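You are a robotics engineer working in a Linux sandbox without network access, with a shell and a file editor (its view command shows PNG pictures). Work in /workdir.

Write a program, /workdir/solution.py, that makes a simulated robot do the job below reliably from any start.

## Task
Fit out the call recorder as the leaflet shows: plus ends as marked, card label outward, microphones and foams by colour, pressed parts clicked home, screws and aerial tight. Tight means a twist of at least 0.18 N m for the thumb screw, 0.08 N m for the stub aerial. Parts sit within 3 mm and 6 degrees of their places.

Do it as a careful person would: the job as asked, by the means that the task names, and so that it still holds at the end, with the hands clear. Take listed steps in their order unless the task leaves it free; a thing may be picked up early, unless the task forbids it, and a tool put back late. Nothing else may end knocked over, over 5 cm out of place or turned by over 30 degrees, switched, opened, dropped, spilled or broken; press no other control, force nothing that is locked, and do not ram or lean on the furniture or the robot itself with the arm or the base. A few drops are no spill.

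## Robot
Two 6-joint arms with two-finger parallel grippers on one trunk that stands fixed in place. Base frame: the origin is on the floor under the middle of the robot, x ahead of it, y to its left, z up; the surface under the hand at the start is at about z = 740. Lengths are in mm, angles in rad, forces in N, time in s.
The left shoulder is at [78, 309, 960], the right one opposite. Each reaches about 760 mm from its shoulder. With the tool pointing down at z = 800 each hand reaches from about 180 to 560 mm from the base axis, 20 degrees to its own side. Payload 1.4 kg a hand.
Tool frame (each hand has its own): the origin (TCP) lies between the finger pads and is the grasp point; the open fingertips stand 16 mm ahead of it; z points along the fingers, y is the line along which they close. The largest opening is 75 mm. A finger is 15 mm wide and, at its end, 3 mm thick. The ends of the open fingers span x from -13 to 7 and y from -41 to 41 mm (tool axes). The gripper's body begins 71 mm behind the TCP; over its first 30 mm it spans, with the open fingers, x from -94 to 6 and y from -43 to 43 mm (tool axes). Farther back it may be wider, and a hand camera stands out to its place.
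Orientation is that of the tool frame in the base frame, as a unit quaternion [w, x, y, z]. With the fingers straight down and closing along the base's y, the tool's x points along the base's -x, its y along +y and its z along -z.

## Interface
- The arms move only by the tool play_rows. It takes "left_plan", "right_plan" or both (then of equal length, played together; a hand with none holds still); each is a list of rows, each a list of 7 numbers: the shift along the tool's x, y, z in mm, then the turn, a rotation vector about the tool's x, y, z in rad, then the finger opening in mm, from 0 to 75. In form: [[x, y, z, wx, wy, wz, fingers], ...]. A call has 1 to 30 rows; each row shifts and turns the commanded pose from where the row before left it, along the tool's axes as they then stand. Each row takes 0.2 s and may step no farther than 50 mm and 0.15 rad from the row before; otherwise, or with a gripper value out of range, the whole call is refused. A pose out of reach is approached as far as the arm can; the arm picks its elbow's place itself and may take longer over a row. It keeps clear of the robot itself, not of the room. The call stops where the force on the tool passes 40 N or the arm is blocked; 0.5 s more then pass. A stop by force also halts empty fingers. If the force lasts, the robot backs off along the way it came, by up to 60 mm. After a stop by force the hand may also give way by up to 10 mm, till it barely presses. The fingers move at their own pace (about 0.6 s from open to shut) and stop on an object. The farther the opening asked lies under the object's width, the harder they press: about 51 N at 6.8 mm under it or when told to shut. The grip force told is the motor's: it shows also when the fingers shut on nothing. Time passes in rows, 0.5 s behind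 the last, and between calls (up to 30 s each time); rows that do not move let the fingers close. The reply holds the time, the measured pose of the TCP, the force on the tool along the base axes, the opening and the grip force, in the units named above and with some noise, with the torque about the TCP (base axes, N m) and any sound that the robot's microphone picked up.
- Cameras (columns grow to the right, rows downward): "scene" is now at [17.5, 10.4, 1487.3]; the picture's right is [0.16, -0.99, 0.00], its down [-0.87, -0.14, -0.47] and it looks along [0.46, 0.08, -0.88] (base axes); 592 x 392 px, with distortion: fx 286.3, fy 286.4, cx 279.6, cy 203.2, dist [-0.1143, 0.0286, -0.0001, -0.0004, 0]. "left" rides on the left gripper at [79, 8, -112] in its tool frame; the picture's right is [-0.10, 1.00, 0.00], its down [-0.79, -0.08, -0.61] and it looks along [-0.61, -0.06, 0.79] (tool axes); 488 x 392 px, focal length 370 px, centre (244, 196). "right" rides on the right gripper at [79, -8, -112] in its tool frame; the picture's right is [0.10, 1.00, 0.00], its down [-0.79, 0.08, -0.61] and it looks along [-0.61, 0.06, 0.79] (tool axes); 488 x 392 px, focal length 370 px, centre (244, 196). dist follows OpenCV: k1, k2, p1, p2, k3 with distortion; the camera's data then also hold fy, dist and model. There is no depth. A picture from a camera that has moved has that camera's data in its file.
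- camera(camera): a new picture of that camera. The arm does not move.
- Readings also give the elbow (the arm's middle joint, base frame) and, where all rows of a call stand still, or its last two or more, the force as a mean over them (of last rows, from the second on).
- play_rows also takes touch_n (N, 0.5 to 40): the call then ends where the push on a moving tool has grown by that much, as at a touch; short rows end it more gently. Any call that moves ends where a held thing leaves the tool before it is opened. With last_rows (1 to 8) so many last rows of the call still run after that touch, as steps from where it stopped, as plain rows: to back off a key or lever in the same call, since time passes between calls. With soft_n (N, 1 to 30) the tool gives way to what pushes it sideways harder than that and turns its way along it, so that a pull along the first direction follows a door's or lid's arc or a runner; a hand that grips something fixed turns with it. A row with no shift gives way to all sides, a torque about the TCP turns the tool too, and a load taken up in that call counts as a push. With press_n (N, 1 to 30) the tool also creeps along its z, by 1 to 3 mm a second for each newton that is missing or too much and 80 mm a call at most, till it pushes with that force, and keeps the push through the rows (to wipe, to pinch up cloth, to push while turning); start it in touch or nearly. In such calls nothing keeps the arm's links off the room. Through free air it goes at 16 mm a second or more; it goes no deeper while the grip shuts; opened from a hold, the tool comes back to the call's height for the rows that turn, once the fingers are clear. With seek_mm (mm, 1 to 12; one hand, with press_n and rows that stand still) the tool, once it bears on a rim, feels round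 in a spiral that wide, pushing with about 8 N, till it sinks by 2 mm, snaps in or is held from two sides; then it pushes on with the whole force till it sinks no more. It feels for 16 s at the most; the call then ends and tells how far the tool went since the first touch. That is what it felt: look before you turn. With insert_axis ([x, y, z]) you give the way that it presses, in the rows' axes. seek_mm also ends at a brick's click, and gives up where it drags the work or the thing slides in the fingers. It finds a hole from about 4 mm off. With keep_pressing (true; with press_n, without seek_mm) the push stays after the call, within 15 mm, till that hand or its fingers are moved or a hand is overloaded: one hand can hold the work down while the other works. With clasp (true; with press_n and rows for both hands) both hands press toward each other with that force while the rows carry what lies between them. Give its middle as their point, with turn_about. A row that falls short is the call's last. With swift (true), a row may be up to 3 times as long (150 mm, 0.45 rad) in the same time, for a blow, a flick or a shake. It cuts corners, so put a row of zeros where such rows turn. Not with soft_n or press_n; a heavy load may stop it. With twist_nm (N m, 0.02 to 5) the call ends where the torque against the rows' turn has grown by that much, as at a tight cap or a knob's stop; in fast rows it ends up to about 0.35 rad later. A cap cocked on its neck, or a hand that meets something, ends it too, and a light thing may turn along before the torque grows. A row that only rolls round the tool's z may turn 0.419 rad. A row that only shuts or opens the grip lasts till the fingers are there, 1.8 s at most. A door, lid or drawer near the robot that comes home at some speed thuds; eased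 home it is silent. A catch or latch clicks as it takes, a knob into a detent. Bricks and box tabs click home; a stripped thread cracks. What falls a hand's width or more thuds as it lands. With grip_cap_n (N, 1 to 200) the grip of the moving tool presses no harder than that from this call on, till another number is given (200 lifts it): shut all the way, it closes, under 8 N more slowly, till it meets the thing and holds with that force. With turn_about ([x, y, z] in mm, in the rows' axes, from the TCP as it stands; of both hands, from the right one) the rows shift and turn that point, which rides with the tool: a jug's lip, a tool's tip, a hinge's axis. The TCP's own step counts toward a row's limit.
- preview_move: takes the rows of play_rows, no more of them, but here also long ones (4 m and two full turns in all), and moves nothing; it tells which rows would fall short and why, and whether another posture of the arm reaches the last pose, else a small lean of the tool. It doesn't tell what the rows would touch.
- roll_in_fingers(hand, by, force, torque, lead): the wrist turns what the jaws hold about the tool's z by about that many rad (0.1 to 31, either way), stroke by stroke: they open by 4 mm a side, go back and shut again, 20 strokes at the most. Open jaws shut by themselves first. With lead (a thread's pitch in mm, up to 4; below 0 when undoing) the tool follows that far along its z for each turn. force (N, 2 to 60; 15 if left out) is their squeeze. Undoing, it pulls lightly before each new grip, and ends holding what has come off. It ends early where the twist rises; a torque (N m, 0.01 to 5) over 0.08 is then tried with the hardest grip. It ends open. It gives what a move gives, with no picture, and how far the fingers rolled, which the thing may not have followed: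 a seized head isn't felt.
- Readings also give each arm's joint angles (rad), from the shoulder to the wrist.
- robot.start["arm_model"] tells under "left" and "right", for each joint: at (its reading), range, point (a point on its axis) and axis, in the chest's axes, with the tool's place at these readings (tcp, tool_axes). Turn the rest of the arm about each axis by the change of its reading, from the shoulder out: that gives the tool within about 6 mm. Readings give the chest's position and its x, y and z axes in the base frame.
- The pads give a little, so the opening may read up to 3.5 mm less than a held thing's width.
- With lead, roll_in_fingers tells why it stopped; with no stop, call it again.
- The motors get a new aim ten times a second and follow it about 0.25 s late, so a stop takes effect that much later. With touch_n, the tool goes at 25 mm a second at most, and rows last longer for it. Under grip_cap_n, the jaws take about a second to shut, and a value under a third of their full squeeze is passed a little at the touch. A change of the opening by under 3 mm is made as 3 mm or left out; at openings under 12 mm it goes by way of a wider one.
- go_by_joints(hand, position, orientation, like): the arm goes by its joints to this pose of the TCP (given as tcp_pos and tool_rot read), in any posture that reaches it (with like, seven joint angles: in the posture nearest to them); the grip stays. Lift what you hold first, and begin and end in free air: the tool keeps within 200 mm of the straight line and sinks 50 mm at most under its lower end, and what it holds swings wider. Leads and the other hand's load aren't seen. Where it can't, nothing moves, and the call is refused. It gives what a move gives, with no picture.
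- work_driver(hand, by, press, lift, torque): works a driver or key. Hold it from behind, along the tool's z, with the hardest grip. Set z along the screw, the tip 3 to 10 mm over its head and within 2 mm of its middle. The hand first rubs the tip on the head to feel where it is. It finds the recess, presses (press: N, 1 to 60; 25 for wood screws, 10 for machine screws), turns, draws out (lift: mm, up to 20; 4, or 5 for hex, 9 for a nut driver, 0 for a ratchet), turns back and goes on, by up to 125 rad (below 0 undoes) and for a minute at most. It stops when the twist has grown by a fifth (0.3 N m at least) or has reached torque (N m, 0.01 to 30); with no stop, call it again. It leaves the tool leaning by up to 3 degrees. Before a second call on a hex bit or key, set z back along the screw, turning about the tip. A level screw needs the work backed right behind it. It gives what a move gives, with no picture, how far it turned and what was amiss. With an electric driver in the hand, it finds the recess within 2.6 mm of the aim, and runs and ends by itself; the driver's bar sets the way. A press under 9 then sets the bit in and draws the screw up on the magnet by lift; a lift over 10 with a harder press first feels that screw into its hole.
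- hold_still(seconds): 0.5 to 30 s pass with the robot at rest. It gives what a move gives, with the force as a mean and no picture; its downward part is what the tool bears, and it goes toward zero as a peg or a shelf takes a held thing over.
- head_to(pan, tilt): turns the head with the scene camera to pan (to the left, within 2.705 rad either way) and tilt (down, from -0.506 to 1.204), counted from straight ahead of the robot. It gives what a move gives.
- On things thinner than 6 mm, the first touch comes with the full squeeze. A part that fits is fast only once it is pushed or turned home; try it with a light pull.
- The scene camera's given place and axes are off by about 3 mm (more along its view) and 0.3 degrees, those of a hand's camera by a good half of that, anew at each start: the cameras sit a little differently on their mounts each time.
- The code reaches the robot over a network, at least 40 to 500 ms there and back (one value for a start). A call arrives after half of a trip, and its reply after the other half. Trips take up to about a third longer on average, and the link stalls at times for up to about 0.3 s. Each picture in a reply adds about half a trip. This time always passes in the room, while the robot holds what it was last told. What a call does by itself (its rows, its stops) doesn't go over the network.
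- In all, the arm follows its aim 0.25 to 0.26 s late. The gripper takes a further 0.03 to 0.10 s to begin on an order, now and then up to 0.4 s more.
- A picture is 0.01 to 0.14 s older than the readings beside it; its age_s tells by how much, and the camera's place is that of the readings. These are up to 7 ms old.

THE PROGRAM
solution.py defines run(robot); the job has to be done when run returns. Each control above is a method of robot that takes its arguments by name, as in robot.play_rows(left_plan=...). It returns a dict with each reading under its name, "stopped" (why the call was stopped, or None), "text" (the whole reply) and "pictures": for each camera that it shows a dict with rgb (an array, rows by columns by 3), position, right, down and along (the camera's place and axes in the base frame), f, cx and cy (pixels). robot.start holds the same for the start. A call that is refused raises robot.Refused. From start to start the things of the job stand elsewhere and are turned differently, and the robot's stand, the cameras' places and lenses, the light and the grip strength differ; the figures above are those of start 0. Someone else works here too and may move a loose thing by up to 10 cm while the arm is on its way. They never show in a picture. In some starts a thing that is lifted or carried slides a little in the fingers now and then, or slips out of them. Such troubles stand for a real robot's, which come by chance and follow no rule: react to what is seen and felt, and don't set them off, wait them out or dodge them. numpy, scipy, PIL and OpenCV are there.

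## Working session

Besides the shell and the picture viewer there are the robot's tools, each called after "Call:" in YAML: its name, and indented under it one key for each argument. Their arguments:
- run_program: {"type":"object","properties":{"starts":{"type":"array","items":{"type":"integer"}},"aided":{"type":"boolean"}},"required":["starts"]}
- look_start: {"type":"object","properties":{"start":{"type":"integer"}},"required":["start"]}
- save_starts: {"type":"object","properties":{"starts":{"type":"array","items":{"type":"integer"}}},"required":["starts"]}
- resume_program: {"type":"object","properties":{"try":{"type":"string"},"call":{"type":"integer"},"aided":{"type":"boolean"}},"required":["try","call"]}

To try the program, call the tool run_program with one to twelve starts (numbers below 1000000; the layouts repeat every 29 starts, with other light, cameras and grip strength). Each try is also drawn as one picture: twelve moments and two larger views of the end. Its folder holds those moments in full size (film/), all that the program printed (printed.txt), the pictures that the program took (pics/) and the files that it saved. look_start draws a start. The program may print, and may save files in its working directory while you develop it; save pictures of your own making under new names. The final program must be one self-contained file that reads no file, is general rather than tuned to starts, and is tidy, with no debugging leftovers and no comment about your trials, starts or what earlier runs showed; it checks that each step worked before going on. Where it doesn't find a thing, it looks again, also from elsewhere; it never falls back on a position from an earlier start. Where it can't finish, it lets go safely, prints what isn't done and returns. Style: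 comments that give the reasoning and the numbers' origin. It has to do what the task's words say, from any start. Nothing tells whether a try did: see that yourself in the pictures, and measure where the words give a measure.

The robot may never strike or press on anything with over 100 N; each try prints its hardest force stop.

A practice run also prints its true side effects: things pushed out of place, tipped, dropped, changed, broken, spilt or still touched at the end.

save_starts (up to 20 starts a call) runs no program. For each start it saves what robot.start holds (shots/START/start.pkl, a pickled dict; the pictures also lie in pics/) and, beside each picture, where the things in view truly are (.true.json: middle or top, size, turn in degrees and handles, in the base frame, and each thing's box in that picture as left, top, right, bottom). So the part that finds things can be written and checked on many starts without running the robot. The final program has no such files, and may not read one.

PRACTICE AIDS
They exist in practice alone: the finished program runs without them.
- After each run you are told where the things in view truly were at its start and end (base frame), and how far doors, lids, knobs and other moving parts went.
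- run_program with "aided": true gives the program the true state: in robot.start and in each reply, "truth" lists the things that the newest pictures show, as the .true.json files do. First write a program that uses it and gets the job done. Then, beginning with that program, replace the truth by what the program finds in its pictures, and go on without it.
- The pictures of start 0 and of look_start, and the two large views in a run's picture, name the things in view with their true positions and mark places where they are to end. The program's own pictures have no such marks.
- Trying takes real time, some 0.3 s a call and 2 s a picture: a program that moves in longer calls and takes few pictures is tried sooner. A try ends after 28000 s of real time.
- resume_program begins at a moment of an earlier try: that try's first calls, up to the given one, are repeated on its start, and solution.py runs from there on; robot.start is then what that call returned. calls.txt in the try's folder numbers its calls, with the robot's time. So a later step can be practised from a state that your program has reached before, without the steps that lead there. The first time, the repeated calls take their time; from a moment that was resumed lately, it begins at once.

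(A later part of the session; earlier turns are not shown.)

View /workdir/tmp/a.png

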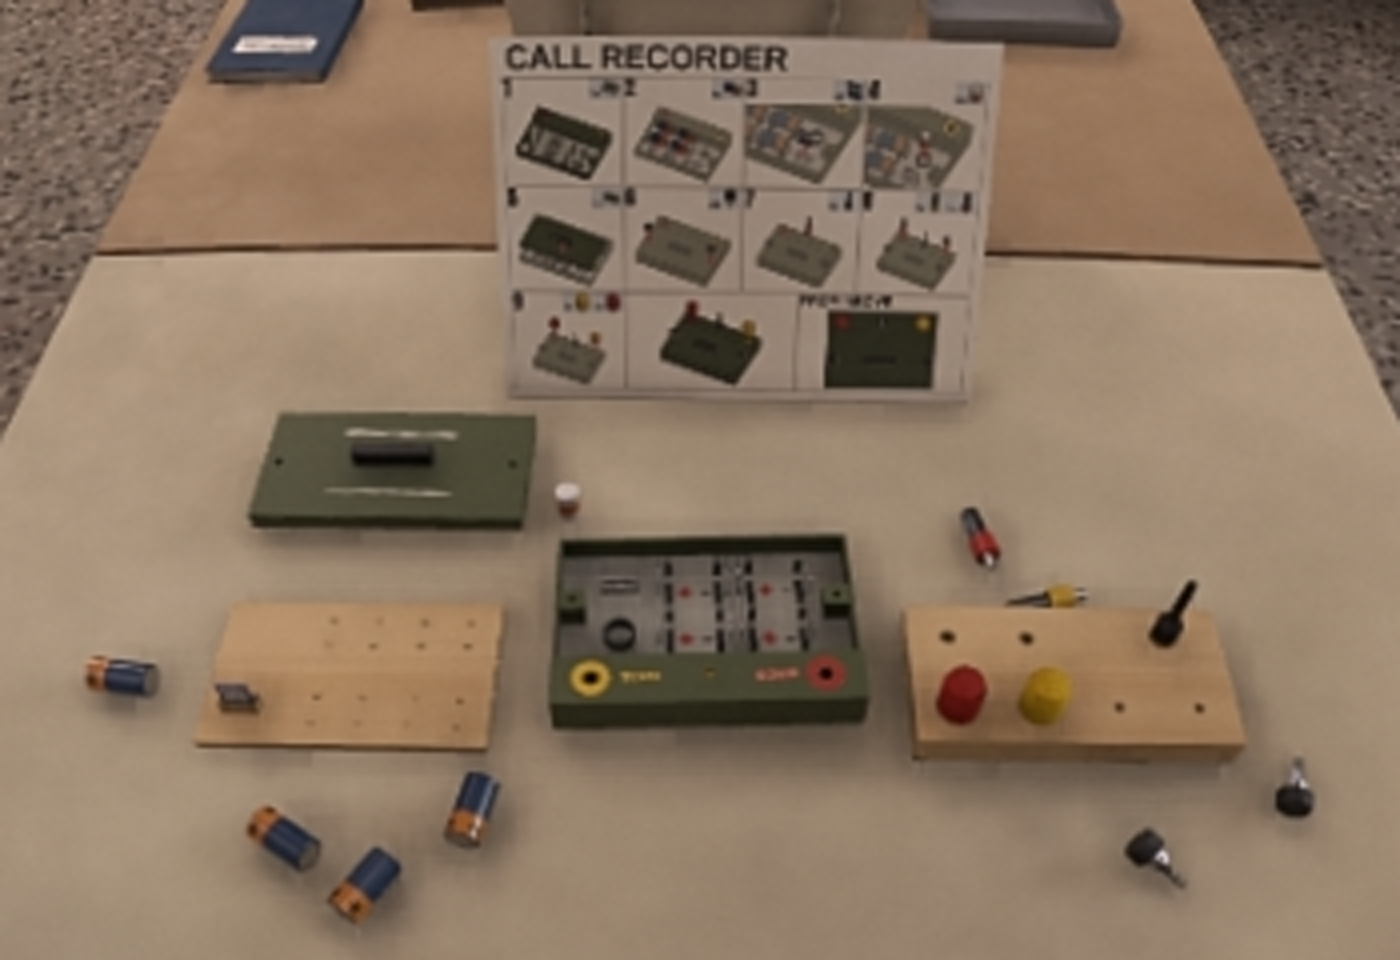

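View /workdir/tmp/sheet1.png

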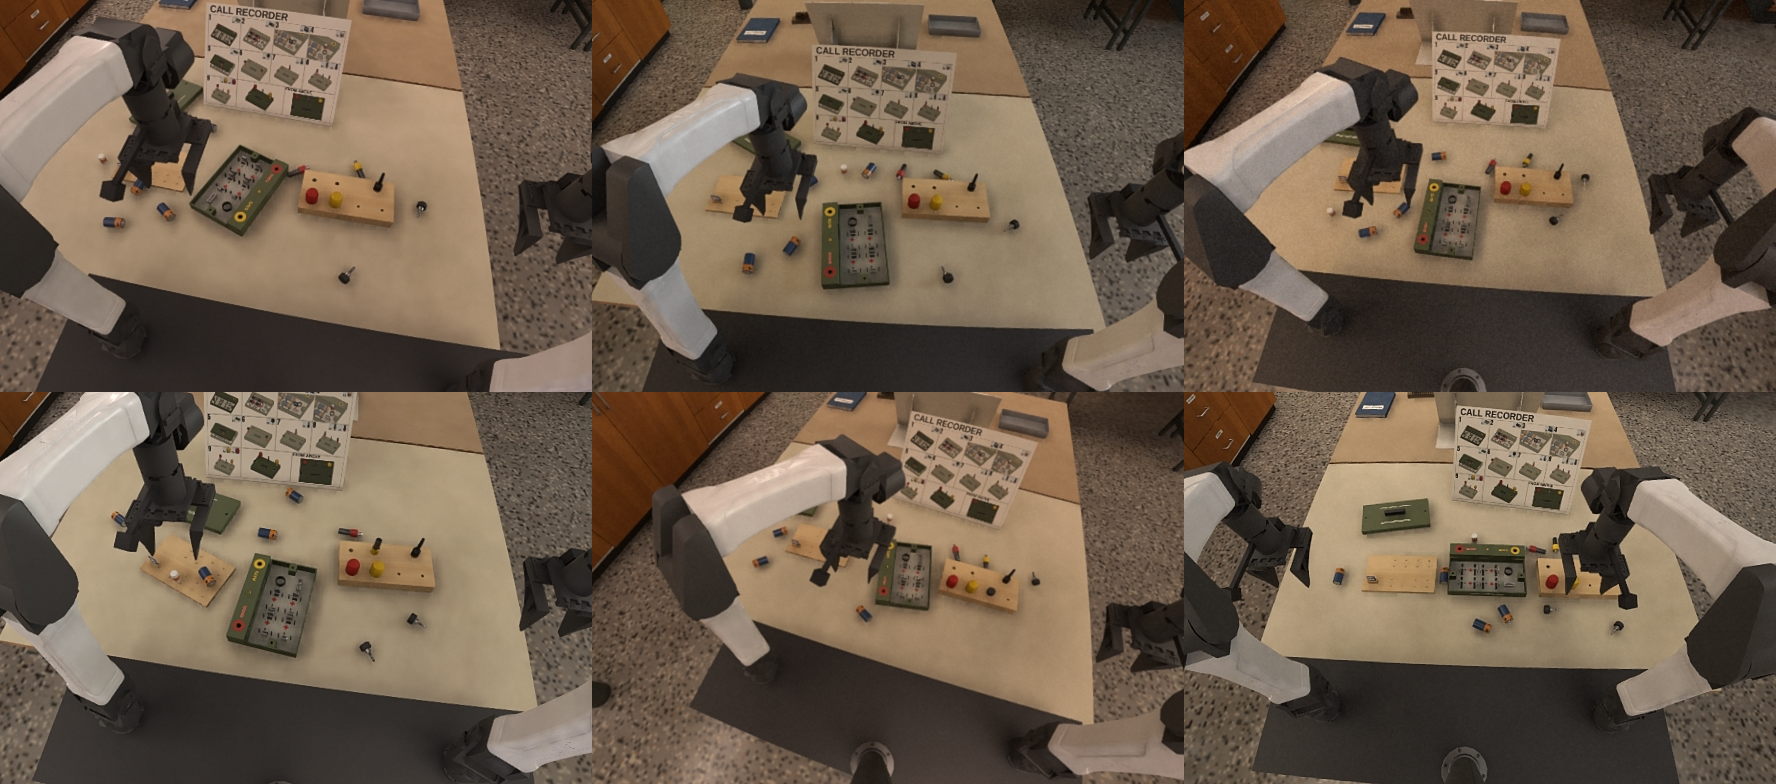

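```bash
cd /workdir; cat > tmp/kin0.py <<'E'
import pickle,numpy as np
from scipy.spatial.transform import Rotation as Ro
np.set_printoptions(precision=3,suppress=True,linewidth=160)
for s in [0,1,2,7]:
    st=pickle.load(open(f'shots/{s}/start.pkl','rb'))
    print(s,st['chest position'],st['chest axes'])
    for h in ['left','right']:
        m=st['arm_model'][h]
        at=np.array(m['at']);P=np.array(m['point']);A=np.array(m['axis']);tcp=np.array(m['tcp']);Rt=np.array(m['tool_axes']).T
        q=np.array([0,0,0,np.pi/2,np.pi/2,np.pi/2,0])
        R=np.eye(3);p=np.zeros(3)
        out=[]
        for i in [0,1,3,4,5,6]:
            out.append((R@P[i]+p,R@A[i]))
            Ri=Ro.from_rotvec(A[i]/np.linalg.norm(A[i])*(q[i]-at[i])).as_matrix()
            p=R@(P[i]-Ri@P[i])+p;R=R@Ri
        print(h)
        if s<2:
            for o in out: print('  ',o[0],o[1])
        print('  tcp',R@tcp+p,(R@Rt).ravel())
        print('  read',np.array(st[h+'_tcp_pos'])-tcp-np.array(st['chest position']))
for s in range(29):
    st=pickle.load(open(f'shots/{s}/start.pkl','rb'))
    sc=st['pictures']['scene']
    o=''
    for h in ['left','right']:
        c=st['pictures'][h]; q=st[h+'_tool_rot']; R=Ro.from_quat([*q[1:],q[0]]).as_matrix()
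        o+=str(R.T@(c['position']-st[h+'_tcp_pos']))+str(R.T@c['along'])+str(c['f'])+str(c['cx'])+str(c['rgb'].shape)
    print(s,sc['position'],sc['f'],sc['cx'],sc['cy'],sc['dist'][:2],sc['rgb'].shape,st['head pan, tilt'],o)
E
python3 tmp/kin0.py
```

```text
0 [-0.1, 0.0, 960.0] [[1.0, -0.0004, 0.0], [0.0004, 1.0, 0.0], [0.0, 0.0, 1.0]]
left
   [ 60.  300.  -40.9] [ 0.  0. -1.]
   [ 79.992 300.027   0.   ] [-0.  1.  0.]
   [ 79.971 299.957 263.967] [-0.  1.  0.]
   [325.045 299.996 324.006] [-0.  1.  0.]
   [364.487 300.039 249.975] [ 1.  0. -0.]
   [325.008 299.982 214.706] [ 0. -0.  1.]
  tcp [280.994 300.051  83.707] [-1.  0. -0.  0.  1.  0.  0.  0. -1.]
  read [ 0.3 -0.2  0. ]
right
   [  60.  -300.   -40.9] [0. 0. 1.]
   [  79.99  -299.988    0.   ] [-0.  1.  0.]
   [  80.004 -299.989  263.96 ] [-0.  1.  0.]
   [ 324.994 -299.971  323.959] [-0.  1.  0.]
   [ 364.511 -299.947  250.01 ] [-1. -0.  0.]
   [ 325.002 -300.004  214.656] [-0.  0. -1.]
  tcp [ 281.019 -299.963   83.709] [-1. -0. -0. -0.  1.  0.  0.  0. -1.]
  read [ 0.  -0.4  0. ]
1 [0.2, 0.0, 960.1] [[1.0, -0.0004, 0.0], [0.0004, 1.0, 0.0], [0.0, 0.0, 1.0]]
left
   [ 60.  300.  -40.9] [ 0.  0. -1.]
   [ 79.953 299.981   0.   ] [0. 1. 0.]
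   [ 79.946 299.966 264.014] [ 0.  1. -0.]
   [324.996 299.977 324.022] [ 0.  1. -0.]
   [364.507 299.977 250.019] [ 1. -0.  0.]
   [325.013 299.948 214.711] [-0. -0.  1.]
  tcp [281.026 300.002  83.746] [-1.  0.  0.  0.  1.  0. -0.  0. -1.]
  read [-0.  -0.3  0.1]
right
   [  60.  -300.   -40.9] [0. 0. 1.]
   [  79.955 -299.955    0.   ] [0. 1. 0.]
   [  79.977 -299.93   263.969] [0. 1. 0.]
   [ 325.019 -299.978  324.038] [0. 1. 0.]
   [ 364.524 -300.018  250.055] [-1.  0. -0.]
   [ 324.977 -300.013  214.737] [ 0.  0. -1.]
  tcp [ 281.042 -300.04    83.712] [-1. -0.  0. -0.  1.  0. -0.  0. -1.]
  read [-0.5  0.   0. ]
2 [-0.1, 0.1, 959.9] [[1.0, 0.0, 0.0], [0.0, 1.0, 0.0], [0.0, 0.0, 1.0]]
left
  tcp [281.007 300.028  83.749] [-1. -0. -0. -0.  1.  0.  0.  0. -1.]
  read [ 0.1 -0.2  0.1]
right
  tcp [ 281.025 -300.042   83.774] [-1.  0.  0.  0.  1. -0. -0. -0. -1.]
  read [ 0.1 -0.1  0.1]
7 [0.1, -0.1, 959.8] [[1.0, -0.0004, 0.0], [0.0004, 1.0, 0.0], [0.0, 0.0, 1.0]]
left
  tcp [281.053 300.045  83.675] [-1.  0. -0.  0.  1. -0.  0. -0. -1.]
  read [-0.2  0.   0.3]
right
  tcp [ 280.909 -299.992   83.743] [-1. -0. -0. -0.  1. -0.  0. -0. -1.]
  read [-0.4  0.1  0.2]
0 [  17.5   10.4 1487.3] 286.3 279.6 203.2 [-0.114  0.029] (392, 592, 3) [0.162, 1.08] [  79.796    8.569 -112.076][-0.612 -0.058  0.789]369.7244.0(392, 488, 3)[  79.767   -7.69  -112.721][-0.61   0.062  0.79 ]369.7244.0(392, 488, 3)
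1 [  22.2   -6.3 1491.6] 323.7 279.6 203.2 [-0.114  0.029] (392, 592, 3) [-0.093, 1.018] [  79.385    7.446 -111.848][-0.61  -0.061  0.79 ]369.7244.0(392, 488, 3)[  78.074   -8.474 -112.774][-0.609  0.059  0.791]369.7244.0(392, 488, 3)
2 [  17.7  -20.  1489.7] 320.5 279.6 203.2 [-0.114  0.029] (392, 592, 3) [-0.304, 1.045] [  79.652    8.527 -112.219][-0.609 -0.062  0.791]369.7244.0(392, 488, 3)[  79.655   -7.931 -112.948][-0.609  0.058  0.791]369.7244.0(392, 488, 3)
3 [  23.5    3.2 1492.7] 291.2 279.6 203.2 [-0.114  0.029] (392, 592, 3) [0.047, 1.002] [  78.393    8.272 -112.112][-0.609 -0.06   0.791]369.7244.0(392, 488, 3)[  79.324   -6.883 -113.085][-0.608  0.059  0.792]369.7244.0(392, 488, 3)
4 [  25.1    1.6 1494.4] 296.8 279.6 203.2 [-0.114  0.029] (392, 592, 3) [0.023, 0.977] [  79.691    7.904 -111.843][-0.609 -0.058  0.791]369.7244.0(392, 488, 3)[  79.311   -8.6   -112.837][-0.609  0.061  0.791]369.7244.0(392, 488, 3)
5 [  19.4   -6.7 1488.6] 266.3 279.6 203.2 [-0.114  0.029] (392, 592, 3) [-0.103, 1.061] [  78.517    8.115 -112.445][-0.608 -0.059  0.792]369.7244.0(392, 488, 3)[  78.945   -7.382 -112.573][-0.609  0.06   0.791]369.7244.0(392, 488, 3)
6 [  20.9   12.7 1491.1] 334.9 279.6 203.2 [-0.114  0.029] (392, 592, 3) [0.188, 1.025] [  78.81     8.484 -112.558][-0.61  -0.058  0.79 ]369.7244.0(392, 488, 3)[  79.631   -7.653 -112.887][-0.611  0.061  0.79 ]369.7244.0(392, 488, 3)
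7 [  24.1    3.8 1493.4] 316.1 279.6 203.2 [-0.114  0.029] (392, 592, 3) [0.054, 0.991] [  78.349    6.804 -112.045][-0.609 -0.059  0.791]369.7244.0(392, 488, 3)[  77.844   -7.789 -112.906][-0.61   0.062  0.79 ]369.7244.0(392, 488, 3)
8 [  19.8    5.1 1488.9] 277.8 279.6 203.2 [-0.114  0.029] (392, 592, 3) [0.077, 1.058] [  79.853    7.694 -112.258][-0.609 -0.059  0.791]369.7244.0(392, 488, 3)[  79.473   -8.441 -112.632][-0.611  0.061  0.79 ]369.7244.0(392, 488, 3)
9 [  17.7    9.  1487.3] 340.2 279.6 203.2 [-0.114  0.029] (392, 592, 3) [0.14, 1.082] [  77.905    7.863 -112.237][-0.609 -0.06   0.791]369.7244.0(392, 488, 3)[  78.809   -6.916 -112.502][-0.61   0.059  0.79 ]369.7244.0(392, 488, 3)
10 [  14.5   19.4 1486.5] 269.6 279.6 203.2 [-0.114  0.029] (392, 592, 3) [0.311, 1.094] [  79.405    7.551 -112.247][-0.608 -0.061  0.792]369.7244.0(392, 488, 3)[  79.527   -8.653 -112.461][-0.611  0.06   0.789]369.7244.0(392, 488, 3)
11 [  17.3    2.4 1486.4] 284.5 279.6 203.2 [-0.114  0.029] (392, 592, 3) [0.038, 1.096] [  79.279    8.472 -112.413][-0.608 -0.06   0.792]369.7244.0(392, 488, 3)[  79.507   -7.302 -112.975][-0.608  0.058  0.792]369.7244.0(392, 488, 3)
12 [  17.8  -19.7 1489.7] 283.9 279.6 203.2 [-0.114  0.029] (392, 592, 3) [-0.298, 1.045] [  78.081    7.486 -112.236][-0.607 -0.062  0.792]369.7244.0(392, 488, 3)[  78.334   -7.359 -112.56 ][-0.607  0.056  0.793]369.7244.0(392, 488, 3)
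13 [  19.2   -6.9 1488.5] 344.8 279.6 203.2 [-0.114  0.029] (392, 592, 3) [-0.105, 1.063] [  78.406    8.198 -112.509][-0.61 -0.06  0.79]369.7244.0(392, 488, 3)[  79.139   -7.14  -112.938][-0.61  0.06  0.79]369.7244.0(392, 488, 3)
14 [  15.3  -18.7 1487. ] 337.1 279.6 203.2 [-0.114  0.029] (392, 592, 3) [-0.295, 1.086] [  77.716    7.66  -112.268][-0.608 -0.06   0.791]369.7244.0(392, 488, 3)[  78.424   -7.149 -112.902][-0.608  0.059  0.792]369.7244.0(392, 488, 3)
15 [  19.     6.  1488.1] 341.1 279.6 203.2 [-0.114  0.029] (392, 592, 3) [0.093, 1.068] [  78.656    8.396 -111.983][-0.609 -0.062  0.791]369.7244.0(392, 488, 3)[  79.309   -7.209 -112.622][-0.609  0.059  0.791]369.7244.0(392, 488, 3)
16 [  28.9    1.3 1499.2] 281.7 279.6 203.2 [-0.114  0.029] (392, 592, 3) [0.016, 0.911] [  78.924    8.5   -112.143][-0.609 -0.061  0.791]369.7244.0(392, 488, 3)[  79.706   -7.252 -113.039][-0.608  0.059  0.791]369.7244.0(392, 488, 3)
17 [  18.3  -13.  1488.5] 361.7 279.6 203.2 [-0.114  0.029] (392, 592, 3) [-0.201, 1.063] [  78.009    7.594 -112.42 ][-0.61  -0.062  0.79 ]369.7244.0(392, 488, 3)[  78.551   -6.805 -112.763][-0.61   0.058  0.79 ]369.7244.0(392, 488, 3)
18 [  20.5   16.8 1491.6] 316.5 279.6 203.2 [-0.114  0.029] (392, 592, 3) [0.246, 1.018] [  78.422    7.025 -112.331][-0.609 -0.061  0.791]369.7244.0(392, 488, 3)[  78.072   -7.552 -112.677][-0.61   0.059  0.79 ]369.7244.0(392, 488, 3)
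19 [  25.3    7.6 1495. ] 360.5 279.6 203.2 [-0.114  0.029] (392, 592, 3) [0.105, 0.967] [  78.57     7.876 -112.49 ][-0.608 -0.059  0.792]369.7244.0(392, 488, 3)[  78.567   -7.125 -112.7  ][-0.609  0.059  0.791]369.7244.0(392, 488, 3)
20 [  25.3   18.  1497.4] 332.5 279.6 203.2 [-0.114  0.029] (392, 592, 3) [0.248, 0.935] [  79.072    6.996 -112.636][-0.61  -0.059  0.79 ]369.7244.0(392, 488, 3)[  78.108   -7.835 -112.807][-0.61   0.059  0.79 ]369.7244.0(392, 488, 3)
21 [  27.6   -4.3 1497.6] 340.5 279.6 203.2 [-0.114  0.029] (392, 592, 3) [-0.058, 0.932] [  78.928    6.73  -112.266][-0.608 -0.059  0.792]369.7244.0(392, 488, 3)[  78.436   -8.383 -112.972][-0.609  0.062  0.791]369.7244.0(392, 488, 3)
22 [  24.3  -16.  1495.7] 275.4 279.6 203.2 [-0.114  0.029] (392, 592, 3) [-0.223, 0.96] [  78.38     7.345 -112.393][-0.611 -0.058  0.79 ]369.7244.0(392, 488, 3)[  78.415   -7.296 -112.997][-0.608  0.061  0.791]369.7244.0(392, 488, 3)
23 [  21.    -1.4 1490. ] 341.0 279.6 203.2 [-0.114  0.029] (392, 592, 3) [-0.021, 1.04] [  78.214    7.263 -112.058][-0.608 -0.06   0.791]369.7244.0(392, 488, 3)[  78.382   -7.71  -112.764][-0.608  0.06   0.791]369.7244.0(392, 488, 3)
24 [  27.1  -10.2 1497.9] 270.5 279.6 203.2 [-0.114  0.029] (392, 592, 3) [-0.138, 0.93] [  78.49     7.1   -112.039][-0.609 -0.06   0.791]369.7244.0(392, 488, 3)[  78.359   -7.591 -112.906][-0.609  0.059  0.791]369.7244.0(392, 488, 3)
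25 [  30.6  -13.  1503.1] 310.1 279.6 203.2 [-0.114  0.029] (392, 592, 3) [-0.168, 0.859] [  78.726    8.336 -112.132][-0.61  -0.059  0.79 ]369.7244.0(392, 488, 3)[  79.298   -6.907 -112.797][-0.611  0.059  0.79 ]369.7244.0(392, 488, 3)
26 [  20.1   -3.7 1489.1] 302.5 279.6 203.2 [-0.114  0.029] (392, 592, 3) [-0.056, 1.054] [  78.844    8.342 -112.219][-0.61  -0.061  0.79 ]369.7244.0(392, 488, 3)[  79.783   -7.188 -113.181][-0.61   0.059  0.79 ]369.7244.0(392, 488, 3)
27 [  19.2   -5.2 1488.4] 299.0 279.6 203.2 [-0.114  0.029] (392, 592, 3) [-0.08, 1.065] [  78.995    8.466 -112.114][-0.609 -0.061  0.791]369.7244.0(392, 488, 3)[  79.529   -7.278 -112.434][-0.608  0.059  0.792]369.7244.0(392, 488, 3)
28 [  27.2   -2.9 1497. ] 350.7 279.6 203.2 [-0.114  0.029] (392, 592, 3) [-0.04, 0.939] [  79.422    8.365 -112.484][-0.608 -0.059  0.792]369.7244.0(392, 488, 3)[  79.665   -8.032 -112.839][-0.609  0.06   0.791]369.7244.0(392, 488, 3)
```

```bash
mkdir -p /workdir/dev && cd /workdir/dev; cat > base0.py <<'E'
import numpy as np, cv2, pickle, time, os, sys
from scipy.spatial.transform import Rotation as Ro
np.set_printoptions(precision=3,suppress=True,linewidth=160)
def rv(v): return Ro.from_rotvec(np.asarray(v,float)).as_matrix()
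def quat2R(q): return Ro.from_quat([q[1],q[2],q[3],q[0]]).as_matrix()
def R2quat(R):
    q=Ro.from_matrix(R).as_quat(); return [float(q[3]),float(q[0]),float(q[1]),float(q[2])]
def unit(v): v=np.asarray(v,float); return v/np.linalg.norm(v)
DOWN=np.diag([-1.,1,-1])
def Rz(a): return rv([0,0,a])
def Ry(a): return rv([0,a,0])
def Rx(a): return rv([a,0,0])
E
cat > /workdir/solution.py <<'E'
import os,sys,time,pickle
def run(robot):
    print(os.getcwd(), __file__, os.listdir('.'), os.path.exists('/workdir/dev/base0.py'))
    print([m for m in dir(robot) if not m.startswith('_')])
    def show(r):
        print({k:v for k,v in r.items() if k not in('pictures','text','truth')}); print(r['text']); print(list(r.get('pictures',{}).keys())); print('truth' in r, time.time()); print()
    show(robot.play_rows(right_plan=[[0,0,-10,0,0,0,75]]))
    show(robot.camera(camera='right'))
    show(robot.hold_still(seconds=0.5))
    show(robot.preview_move(right_plan=[[-400,0,-10,0,0,0,75]]))
    show(robot.head_to(pan=0.0,tilt=0.6))
    import numpy as np
    from scipy.spatial.transform import Rotation as Ro
    R=Ro.from_rotvec([0,0,0.5]).as_matrix()@Ro.from_rotvec([0,-0.6,0]).as_matrix()@np.diag([-1.,1,-1])
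    q=Ro.from_matrix(R).as_quat()
    show(robot.go_by_joints(hand='right',position=[640,-60,1000],orientation=[q[3],q[0],q[1],q[2]]))
    show(robot.camera(camera='right'))
E
```

```text
(no output)
```

Call:
run_program:
  starts: [4]
  aided: true

```text
start 4: the program crashed; ended at 3 s after 6 calls; force stops 0; side effects: none; picture: runs/004_start4/film.png
truly, at the start (base frame, mm): recorder case middle [555.0, -3.0, 764.0], turned 92.0 degrees; drier canister middle [681.0, 112.0, 755.0], turned 39.0 degrees; recorder lid middle [718.0, 262.0, 760.0], turned 90.0 degrees; recorder cell middle [398.0, 158.0, 753.0], turned 168.0 degrees; recorder cell middle [372.0, 288.0, 753.0], turned 59.0 degrees; recorder cell middle [339.0, 225.0, 753.0], turned 148.0 degrees; recorder cell middle [503.0, 444.0, 753.0], turned 83.0 degrees; memory card middle [480.0, 343.0, 765.0], turned -90.0 degrees; thumb screw middle [366.0, -320.0, 749.0], turned -131.0 degrees; thumb screw middle [428.0, -433.0, 752.0], turned -111.0 degrees; stub aerial middle [542.0, -350.0, 804.0], turned -90.0 degrees; red microphone middle [652.0, -228.0, 750.0], turned -66.0 degrees; yellow microphone middle [589.0, -273.0, 750.0], turned 21.0 degrees; red foam windshield middle [477.0, -185.0, 790.0], turned -90.0 degrees; yellow foam windshield middle [477.0, -245.0, 790.0], turned -90.0 degrees; cell board middle [515.0, 265.0, 750.0], turned -90.0 degrees
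truly, at the end (base frame, mm): recorder case middle [555.0, -3.0, 764.0], turned 92.0 degrees; drier canister middle [681.0, 112.0, 755.0], turned 39.0 degrees; recorder lid middle [718.0, 262.0, 760.0], turned 90.0 degrees; recorder cell middle [398.0, 158.0, 753.0], turned 168.0 degrees; recorder cell middle [372.0, 288.0, 753.0], turned 59.0 degrees; recorder cell middle [339.0, 225.0, 753.0], turned 148.0 degrees; recorder cell middle [503.0, 444.0, 753.0], turned 83.0 degrees; memory card middle [480.0, 343.0, 765.0], turned -90.0 degrees; thumb screw middle [366.0, -320.0, 749.0], turned -131.0 degrees; thumb screw middle [428.0, -433.0, 752.0], turned -111.0 degrees; stub aerial middle [542.0, -350.0, 804.0], turned -90.0 degrees; red microphone middle [652.0, -228.0, 750.0], turned -66.0 degrees; yellow microphone middle [589.0, -273.0, 750.0], turned 21.0 degrees; red foam windshield middle [477.0, -185.0, 790.0], turned -90.0 degrees; yellow foam windshield middle [477.0, -245.0, 790.0], turned -90.0 degrees; cell board middle [515.0, 265.0, 750.0], turned -90.0 degrees
sture reaches the last pose from here)'}
right hand would fall short: row 1 (row 1: joint 4 at its end (1 is at the shoulder); short by 286.0 mm and 0.0 rad; no clear posture reaches the last pose from here)
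[]
True 1798824334.580289

{'stopped': None, 't': 3.3, 'left_tcp_pos': [266.5, 453.2, 966.0], 'left_tool_rot': [-0.01, -0.004, 1.0, -0.001], 'left_force': [-0.1, 0.5, 0.2], 'left_torque': [-0.02, 0.01, -0.02], 'left_grip_width': 75.0, 'left_grip_force': 0.0, 'left_joint angles': [-0.545, 0.101, 0.0, 1.78, 1.278, 1.58, -0.536], 'left_elbow': [99.9, 324.1, 1222.9], 'right_tcp_pos': [256.0, -469.3, 996.6], 'right_tool_rot': [-0.006, 0.006, 1.0, 0.0], 'right_force': [-0.8, 0.7, -0.5], 'right_torque': [-0.05, -0.05, 0.03], 'right_grip_width': 75.0, 'right_grip_force': 0.0, 'right_joint angles': [-0.613, 0.094, 0.0, 1.663, 1.395, 1.578, -0.6], 'right_elbow': [97.0, -326.0, 1223.2], 'chest position': [0.1, -0.1, 959.9], 'chest axes': [[1.0, 0.0, 0.0], [0.0, 1.0, 0.0], [0.0, 0.0, 1.0]], 'head pan, tilt': [0.0, 0.6]}
t: 3.3
left_tcp_pos: [266.5, 453.2, 966.0]
left_tool_rot: [-0.01, -0.004, 1.0, -0.001]
left_force: [-0.1, 0.5, 0.2]
left_torque: [-0.02, 0.01, -0.02]
left_grip_width: 75.0
left_grip_force: 0.0
left_joint angles: [-0.545, 0.101, 0.0, 1.78, 1.278, 1.58, -0.536]
left_elbow: [99.9, 324.1, 1222.9]
right_tcp_pos: [256.0, -469.3, 996.6]
right_tool_rot: [-0.006, 0.006, 1.0, 0.0]
right_force: [-0.8, 0.7, -0.5]
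right_torque: [-0.05, -0.05, 0.03]
right_grip_width: 75.0
right_grip_force: 0.0
right_joint angles: [-0.613, 0.094, 0.0, 1.663, 1.395, 1.578, -0.6]
right_elbow: [97.0, -326.0, 1223.2]
chest position: [0.1, -0.1, 959.9]
chest axes: [[1.0, 0.0, 0.0], [0.0, 1.0, 0.0], [0.0, 0.0, 1.0]]
head pan, tilt: [0.0, 0.6]
[]
True 1798824335.104129

Traceback (most recent call last):
  File "solution.py", line 16, in run
    show(robot.go_by_joints(hand='right',position=[640,-60,1000],orientation=[q[3],q[0],q[1],q[2]]))
         ~~~~~~~~~~~~~~~~~~^^^^^^^^^^^^^^^^^^^^^^^^^^^^^^^^^^^^^^^^^^^^^^^^^^^^^^^^^^^^^^^^^^^^^^^^
Refused: it found no way there; nothing moved
```

```bash
cd /workdir; ls -R runs/004_start4 | head -40; grep -v "^left_\|^right_\|^chest\|^head" runs/004_start4/printed.txt | cut -c1-900 | head -40; cat runs/004_start4/calls.txt
```

```text
runs/004_start4:
calls.txt
film
film.png
pics
printed.txt
solution.py

runs/004_start4/film:
00_0s.png
01_0s.png
02_0s.png
03_0s.png
04_0s.png
05_0s.png
06_3s.png
07_3s.png
08_3s.png
09_3s.png
10_3s.png
11_3s.png

runs/004_start4/pics:
000_left.json
000_left.png
000_right.json
000_right.png
000_scene.json
000_scene.png
002_right.json
002_right.png
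/workdir/runs/004_start4 solution.py ['.link', 'solution.py', 'printed.txt', 'pics'] True
['Refused', 'start']
{'stopped': None, 't': 0.8, 'left_tcp_pos': [266.5, 453.2, 966.0], 'left_tool_rot': [-0.01, -0.004, 1.0, -0.001], 'left_force': [0.0, -0.5, -0.1], 'left_torque': [0.01, 0.02, -0.02], 'left_grip_width': 75.0, 'left_grip_force': 0.0, 'left_joint angles': [-0.545, 0.101, 0.0, 1.78, 1.278, 1.58, -0.536], 'left_elbow': [99.9, 324.1, 1222.9], 'right_tcp_pos': [256.9, -470.1, 995.7], 'right_tool_rot': [-0.004, 0.006, 1.0, -0.002], 'right_force': [-1.3, 0.6, -1.0], 'right_torque': [-0.02, -0.05, 0.04], 'right_grip_width': 75.0, 'right_grip_force': 0.1, 'right_joint angles': [-0.613, 0.094, 0.0, 1.667, 1.388, 1.578, -0.6], 'right_elbow': [97.0, -326.0, 1223.2], "right joints allow a turn about the tool's z of": [2.793, -1.396], 'chest position': [0.1, -0.1, 959.9], 'chest axes': [[1.0, 0.0, 0.0], [0.0, 1.0, 0.0], [0.0, 0.0, 1.0]], 'head pan, tilt': [0.023, 0.977]}
t: 0.8
right joints allow a turn about the tool's z of: [2.793, -1.396]
[]
True 1798824333.7280653

{'stopped': None, 'taken': ''}
taken
['right']
True 1798824334.0379531

{'stopped': None, 't': 1.9, 'left_tcp_pos': [266.5, 453.2, 966.0], 'left_tool_rot': [-0.01, -0.004, 1.0, -0.001], 'left_force': [-0.4, 0.5, 0.2], 'left_mean force': [-0.04, 0.0, -0.35], 'left_torque': [0.0, -0.01, 0.0], 'left_grip_width': 75.0, 'left_grip_force': 0.0, 'left_joint angles': [-0.545, 0.101, 0.0, 1.78, 1.278, 1.58, -0.536], 'left_elbow': [99.9, 324.1, 1222.9], 'right_tcp_pos': [255.9, -469.3, 996.5], 'right_tool_rot': [-0.007, 0.006, 1.0, 0.0], 'right_force': [-1.7, 0.7, -1.9], 'right_mean force': [-1.35, 0.99, -1.38], 'right_torque': [0.05, 0.0, 0.0], 'right_grip_width': 75.0, 'right_grip_force': 0.0, 'right_joint angles': [-0.613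, 0.094, 0.0, 1.663, 1.395, 1.578, -0.6], 'right_elbow': [97.0, -326.0, 1223.2], 'chest position': [0.1, -0.1, 959.9], 'chest axes': [[1.0, 0.0, 0.0], [0.0, 1.0, 0.0], [0.0, 0.0, 1.0]], 'head pan, tilt': [0.023, 0.977]}
t: 1.9
[]
True 1798824334.4908009

{'stopped': None, 'right hand would fall short': 'row 1 (row 1: joint 4 at its end (1 is at the shoulder); short by 286.0 mm and 0.0 rad; no clear posture reaches the last pose from here)'}
right hand would fall short: row 1 (row 1: joint 4 at its end (1 is at the shoulder); short by 286.0 mm and 0.0 rad; no clear posture reaches the last pose from here)
[]
True 1798824334.580289

{'stopped': None, 't': 3.3, 'left_tcp_pos': [266.5, 453.2, 966.0], 'left_tool_rot': [-0.01, -0.004, 1.0, -0.001], 'left_force': [-0.1, 0.5, 0.2], 'left_torque': [-0.02, 0.01, -0.02], 'left_grip_width': 75.0, 'left_grip_force': 0.0, 'left_joint angles': [-0.545, 0.101, 0.0, 1.78, 1.278, 1.58, -0.536], 'left_elbow': [99.9, 324.1, 1222.9], 'right_tcp_pos': [256.0, -469.3, 996.6], 'right_tool_rot': [-0.006, 0.006, 1.0, 0.0], 'right_force': [-0.8, 0.7, -0.5], 'right_torque': [-0.05, -0.05, 0.03], 'right_grip_width': 75.0, 'right_grip_force': 0.0, 'right_joint angles': [-0.613, 0.094, 0.0, 1.663, 1.395, 1.578, -0.6], 'right_elbow': [97.0, -326.0, 1223.2], 'chest position': [0.1, -0.1, 959.9], 'chest axes': [[1.0, 0.0, 0.0], [0.0, 1.0, 0.0], [0.0, 0.0, 1.0]], 'head pan, tilt': [0.0, 0.6]}
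t: 3.3
[]
True 1798824335.104129

Traceback (most recent call last):
  File "solution.py", line 16, in run
    show(robot.go_by_joints(hand='right',position=[640,-60,1000],orientation=[q[3],q[0],q[1],q[2]]))
         ~~~~~~~~~~~~~~~~~~^^^^^^^^^^^^^^^^^^^^^^^^^^^^^^^^^^^^^^^^^^^^^^^^^^^^^^^^^^^^^^^^^^^^^^^^
1 0.8 s play_rows
2 0.8 s camera
3 1.9 s hold_still
4 2.0 s preview_move
5 3.3 s head_to
```

```bash
cd /workdir/dev; cat >> base0.py <<'E'
SIDE={'left':1,'right':-1}
LO=np.array([-2.583,-1.536,0.035-np.pi/2,-1.536-np.pi/2,-1.536,-2.059]);HI=np.array([2.583,2.059,3.054-np.pi/2,1.536-np.pi/2,1.536,2.059])
def canon(h,q):
    s=SIDE[h]; return np.array([-s*q[0],q[1],q[3]-np.pi/2,q[4]-np.pi/2,s*(q[5]-np.pi/2),s*q[6]])
def uncanon(h,a):
    s=SIDE[h]; return [float(x) for x in (-s*a[0],a[1],0,a[2]+np.pi/2,a[3]+np.pi/2,s*a[4]+np.pi/2,s*a[5])]
def fk(h,a):
    R=Rz(a[0]);p=np.array([60,300.*SIDE[h],960])+R@[20,0,0]
    R=R@Ry(a[1]);p=p+R@[0,0,264]
    R=R@Ry(a[2]);p=p+R@[245,0,60]
    R=R@Ry(a[3]);p=p+R@[0,0,-74]
    R=R@Rx(a[4])@Rz(a[5])@DOWN
    return p+R@[44,0,166.3],R
def ik(h,p,R):
    W=p-R@[44,0,166.3]-[60,300.*SIDE[h],960]
    th=np.arctan2(W[1],W[0]); M=Rz(-th)@R@DOWN
    a5=np.arcsin(np.clip(-M[1,2],-1,1)); pit=np.arctan2(M[0,2],M[2,2]); a6=np.arctan2(M[1,0],M[1,1])
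    x=np.hypot(W[0],W[1])-20+74*np.sin(pit); z=W[2]+74*np.cos(pit)
    L2=np.hypot(245,60); c=(x*x+z*z-264**2-L2**2)/(2*264*L2)
    if abs(c)>1: return None
    e=np.arccos(c); a2=np.arctan2(x,z)-np.arctan2(L2*np.sin(e),264+L2*c); a3=e-np.arctan2(245,60)
    a=np.array([th,a2,a3,pit-a2-a3,a5,a6])
    return a if np.all(a>LO) and np.all(a<HI) else None
CAM={'left':np.array([79,8,-112.2]),'right':np.array([79,-7.6,-112.8])}
class Bot:
    def __init__(s,robot):
        s.r=robot; s.last=robot.start; s.cmd={h:s.pose(h) for h in SIDE}; s.grip={h:75. for h in SIDE}; s.shots=[]
        s.mount={}
        for h in SIDE:
            if h in robot.start.get('pictures',{}):
                c=robot.start['pictures'][h];p,R=s.pose(h)
                s.mount[h]=(R.T@(c['position']-p),R.T@np.array([c['right'],c['down'],c['along']]).T)
    def pose(s,h): return np.array(s.last[h+'_tcp_pos']),quat2R(s.last[h+'_tool_rot'])
    def q(s,h): return canon(h,s.last[h+'_joint angles'])
    def rows(s,h,poses,grip=None,**k):
        if grip is not None: s.grip[h]=grip
        for i in range(0,len(poses),30):
            rows=[];p0,R0=s.cmd[h]
            for p,R in poses[i:i+30]:
                rows.append([*map(float,R0.T@(p-p0)),*map(float,Ro.from_matrix(R0.T@R).as_rotvec()),float(s.grip[h])]);p0,R0=p,R
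            s.last=s.r.play_rows(**{h+'_plan':rows},**k); s.cmd[h]=(p0,R0)
            if s.last['stopped']: print('STOP',s.last['stopped']); s.cmd[h]=s.pose(h); return False
        return True
    def line(s,h,p,R,step=40,**k):
        p0,R0=s.cmd[h];w=Ro.from_matrix(R0.T@R).as_rotvec();p=np.array(p,float)
        n=int(max(np.linalg.norm(p-p0)/step,np.linalg.norm(w)/0.14))+1
        return s.rows(h,[(p0+(p-p0)*t,R0@rv(w*t)) for t in np.arange(1,n+1)/n],**k)
    def joint(s,h,p,R,**k):
        a0=ik(h,*s.cmd[h]); a0=s.q(h) if a0 is None else a0; a1=ik(h,np.array(p,float),R)
        assert a1 is not None,('no ik',p)
        n=2
        while True:
            P=[fk(h,a0+(a1-a0)*t) for t in np.arange(n+1)/n]
            if all(np.linalg.norm(a[0]-b[0])<42 and Ro.from_matrix(a[1].T@b[1]).magnitude()<0.14 for a,b in zip(P,P[1:])): break
            n+=1
        return s.rows(h,P[1:],**k)
    def view(s,h,target,d,dist,roll=0,lim=None):
        """tool pose whose camera looks at target along d; best roll"""
        pc,Rc=s.mount[h]; d=unit(d); best=None
        for r in np.arange(-np.pi,np.pi,0.1):
            x=unit(np.cross(d,[0.001,0,1.]) if abs(d[2])<0.999 else [0,-1,0]); C=np.array([x,np.cross(d,x),d]).T@Rz(r)
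            R=C@Rc.T; p=np.array(target)-d*dist-R@pc; a=ik(h,p,R)
            if a is None or p[2]<(lim or 840): continue
            sc=np.min(np.minimum(a-LO,HI-a).clip(0,0.3))-0.3*R[2,2]
            if best is None or sc>best[0]: best=(sc,p,R)
        return best and best[1:]
    def shot(s,c,tag=''):
        r=s.r.camera(camera=c); P=dict(r['pictures'][c]); P['truth']=r.get('truth'); P['tag']=tag;P['cam']=c
        P['read']={k:v for k,v in s.last.items() if k not in('pictures','text','truth')}
        s.shots.append(P); pickle.dump(s.shots,open('shots.pkl','wb')); return P
    def err(s,h):
        p,R=s.pose(h);pc,Rc=s.cmd[h]
        return p-pc,np.degrees(Ro.from_matrix(R@Rc.T).as_rotvec())
E
cat > /workdir/solution.py <<'E'
import sys; sys.path.insert(0,'/workdir/dev')
from base0 import *
def run(robot):
    b=Bot(robot)
    def look(h,t,d,dist,tag,lim=None):
        v=b.view(h,t,d,dist,lim=lim)
        if v is None: print('no view',tag); return
        b.joint(h,*v); print(tag,v[0],b.err(h),b.last[h+'_force']); b.shot(h,tag)
    h='right'
    print(b.pose(h)[0])
    for i in range(3):
        b.line(h,*b.cmd[h]); print(b.err(h))
    home=b.cmd[h]
    b.joint(h,[400,-250,1050],Ry(-0.6)@DOWN)
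    for (y,z) in [(0,900),(-100,950),(-100,850)]:
        look(h,[900,y,z],[1,0.35,-0.15],380,'leaf',lim=900)
    for (y,z) in [(-120,970),(-120,850),(-20,970),(-20,850)]:
        look(h,[900,y,z],[1,0.3,-0.1],270,'leaf',lim=870)
    b.joint(h,[400,-250,1050],Ry(-0.6)@DOWN)
    look(h,[555,-3,770],[0.3,0.2,-1],330,'case')
    look(h,[555,-60,770],[0.1,0.1,-1],230,'case')
    look(h,[555,-60,770],[0.7,0.5,-1],230,'case')
    look(h,[555,-10,770],[0.,0.8,-1],230,'case')
    look(h,[510,-270,770],[0.5,0.1,-1],330,'block')
    look(h,[620,-250,750],[0.3,0.1,-1],250,'mic',lim=860)
    look(h,[366,-320,750],[0.3,0.1,-1],200,'screw',lim=790)
    b.joint(h,*home)
    h='left'
    look(h,[555,50,770],[0.1,-0.1,-1],230,'case')
    look(h,[555,50,770],[0.8,-0.3,-1],230,'case')
    look(h,[555,30,770],[0.0,-0.8,-1],230,'case')
    look(h,[718,262,770],[0.8,0,-1],300,'lid')
    look(h,[490,300,760],[0.6,0,-1],250,'board')
    look(h,[372,250,750],[0.6,0,-1],230,'cells')
    b.shot('scene')
E
```

```text
(no output)
```

Call:
run_program:
  starts: [4]
  aided: true

```text
start 4: the program ran to its end; ended at 58 s after 33 calls; force stops 0; side effects: none; picture: runs/005_start4/film.png
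truly, at the start (base frame, mm): recorder case middle [555.0, -3.0, 764.0], turned 92.0 degrees; drier canister middle [681.0, 112.0, 755.0], turned 39.0 degrees; recorder lid middle [718.0, 262.0, 760.0], turned 90.0 degrees; recorder cell middle [398.0, 158.0, 753.0], turned 168.0 degrees; recorder cell middle [372.0, 288.0, 753.0], turned 59.0 degrees; recorder cell middle [339.0, 225.0, 753.0], turned 148.0 degrees; recorder cell middle [503.0, 444.0, 753.0], turned 83.0 degrees; memory card middle [480.0, 343.0, 765.0], turned -90.0 degrees; thumb screw middle [366.0, -320.0, 749.0], turned -131.0 degrees; thumb screw middle [428.0, -433.0, 752.0], turned -111.0 degrees; stub aerial middle [542.0, -350.0, 804.0], turned -90.0 degrees; red microphone middle [652.0, -228.0, 750.0], turned -66.0 degrees; yellow microphone middle [589.0, -273.0, 750.0], turned 21.0 degrees; red foam windshield middle [477.0, -185.0, 790.0], turned -90.0 degrees; yellow foam windshield middle [477.0, -245.0, 790.0], turned -90.0 degrees; cell board middle [515.0, 265.0, 750.0], turned -90.0 degrees
truly, at the end (base frame, mm): recorder case middle [558.0, -18.0, 764.0], turned 95.0 degrees; drier canister middle [681.0, 112.0, 755.0], turned 39.0 degrees; recorder lid middle [718.0, 262.0, 760.0], turned 90.0 degrees; recorder cell middle [398.0, 158.0, 753.0], turned 168.0 degrees; recorder cell middle [372.0, 288.0, 753.0], turned 59.0 degrees; recorder cell middle [339.0, 225.0, 753.0], turned 148.0 degrees; recorder cell middle [503.0, 444.0, 753.0], turned 83.0 degrees; memory card middle [480.0, 343.0, 765.0], turned -90.0 degrees; thumb screw middle [364.0, -319.0, 749.0], turned -168.0 degrees; thumb screw middle [428.0, -433.0, 752.0], turned -111.0 degrees; stub aerial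 middle [543.0, -333.0, 804.0], turned -87.0 degrees; red microphone middle [651.0, -223.0, 750.0], turned 77.0 degrees; yellow microphone middle [589.0, -273.0, 750.0], turned 21.0 degrees; red foam windshield middle [419.0, -161.0, 756.0], turned -88.0 degrees; yellow foam windshield middle [474.0, -230.0, 790.0], turned -88.0 degrees; cell board middle [515.0, 265.0, 750.0], turned -90.0 degrees
[ 257.3 -470.7  990.5]
(array([0.2, 0. , 0. ]), array([0., 0., 0.]))
(array([0.2, 0. , 0. ]), array([0., 0., 0.]))
(array([0.2, 0. , 0. ]), array([0., 0., 0.]))
leaf [671.973 -75.583 929.37 ] (array([ -7.877,  -7.119, -10.168]), array([-2.58 ,  1.984, -0.821])) [-4.9, -1.2, -2.5]
leaf [ 673.231 -179.805  977.907] (array([  3.565,   7.504, -21.005]), array([ 2.89 ,  1.699, -0.639])) [0.2, -0.5, -0.6]
no view leaf
no view leaf
no view leaf
no view leaf
no view leaf
case [503.691 -44.476 950.347] (array([-2.889, -1.822, -1.44 ]), array([ 2.892,  0.049, -1.415])) [-4.0, -3.2, -1.3]
case [548.705 -74.492 860.776] (array([ 3.397, -0.106,  5.83 ]), array([ 0.37 , -2.133, -1.149])) [-4.5, -4.4, -0.3]
case [503.256 -89.565 840.273] (array([ -1.66 ,  -5.138, -17.87 ]), array([-2.854, -0.202,  0.894])) [2.7, 0.6, -0.6]
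case [554.242 -62.722 845.562] (array([ 5.747, -5.084,  5.745]), array([-1.307, -4.984, -0.245])) [-2.8, -0.3, 1.0]
block [ 421.509 -292.005  939.006] (array([  0.192,   6.505, -10.2  ]), array([ 2.163,  0.829, -2.578])) [2.9, 0.8, 0.6]
no view mic
screw [ 342.596 -327.058  807.236] (array([ 4.704, -2.742,  8.469]), array([-0.434, -0.776,  1.411])) [0.3, 0.5, 0.8]
case [548.905  63.235 861.528] (array([-3.312,  4.768,  0.493]), array([-1.648,  1.216,  1.282])) [-4.1, 2.5, -0.1]
case [496.845  66.363 840.285] (array([  2.547,  25.841, -35.262]), array([7.903, 1.02 , 1.691])) [1.6, 6.5, -1.6]
case [558.774  90.488 840.119] (array([ -3.982,   4.918, -10.106]), array([-1.936,  1.663,  2.223])) [-1.7, 0.3, -0.3]
lid [615.201 257.163 895.914] (array([-0.105,  1.637,  4.009]), array([ 2.677, -2.662, -1.777])) [-6.2, -0.6, -0.4]
board [427.735 299.667 853.885] (array([  3.666,  -1.167, -10.768]), array([-1.393,  0.628,  2.847])) [2.6, 1.0, -1.4]
no view cells
```

```bash
cd /workdir; cat > dev/sheet.py <<'E'
import sys,pickle,cv2,numpy as np
def sheet(ims,out,cols=3,sc=1):
    ims=[cv2.resize(i,None,fx=sc,fy=sc,interpolation=cv2.INTER_CUBIC) if sc!=1 else i for i in ims]
    H=max(i.shape[0] for i in ims);W=max(i.shape[1] for i in ims)
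    rows=(len(ims)+cols-1)//cols; S=np.zeros((rows*H,cols*W,3),np.uint8)
    for k,i in enumerate(ims): S[k//cols*H:k//cols*H+i.shape[0],k%cols*W:k%cols*W+i.shape[1]]=i
    cv2.imwrite(out,S[:,:,::-1])
if __name__=='__main__':
    S=pickle.load(open(sys.argv[1]+'/shots.pkl','rb')); idx=[int(x) for x in sys.argv[2].split(',')]
    sheet([S[i]['rgb'][::-1,::-1].copy() if S[i]['cam']!='scene' and len(sys.argv)>5 else S[i]['rgb'] for i in idx],'/workdir/tmp/a.png',int(sys.argv[3]),float(sys.argv[4]))
E
python3 dev/sheet.py runs/005_start4 0,1 2 2 flip; cp tmp/a.png tmp/b.png;python3 dev/sheet.py runs/005_start4 2,3,4,5,8,10 3 1.3 flip
```

```text
(no output)
```

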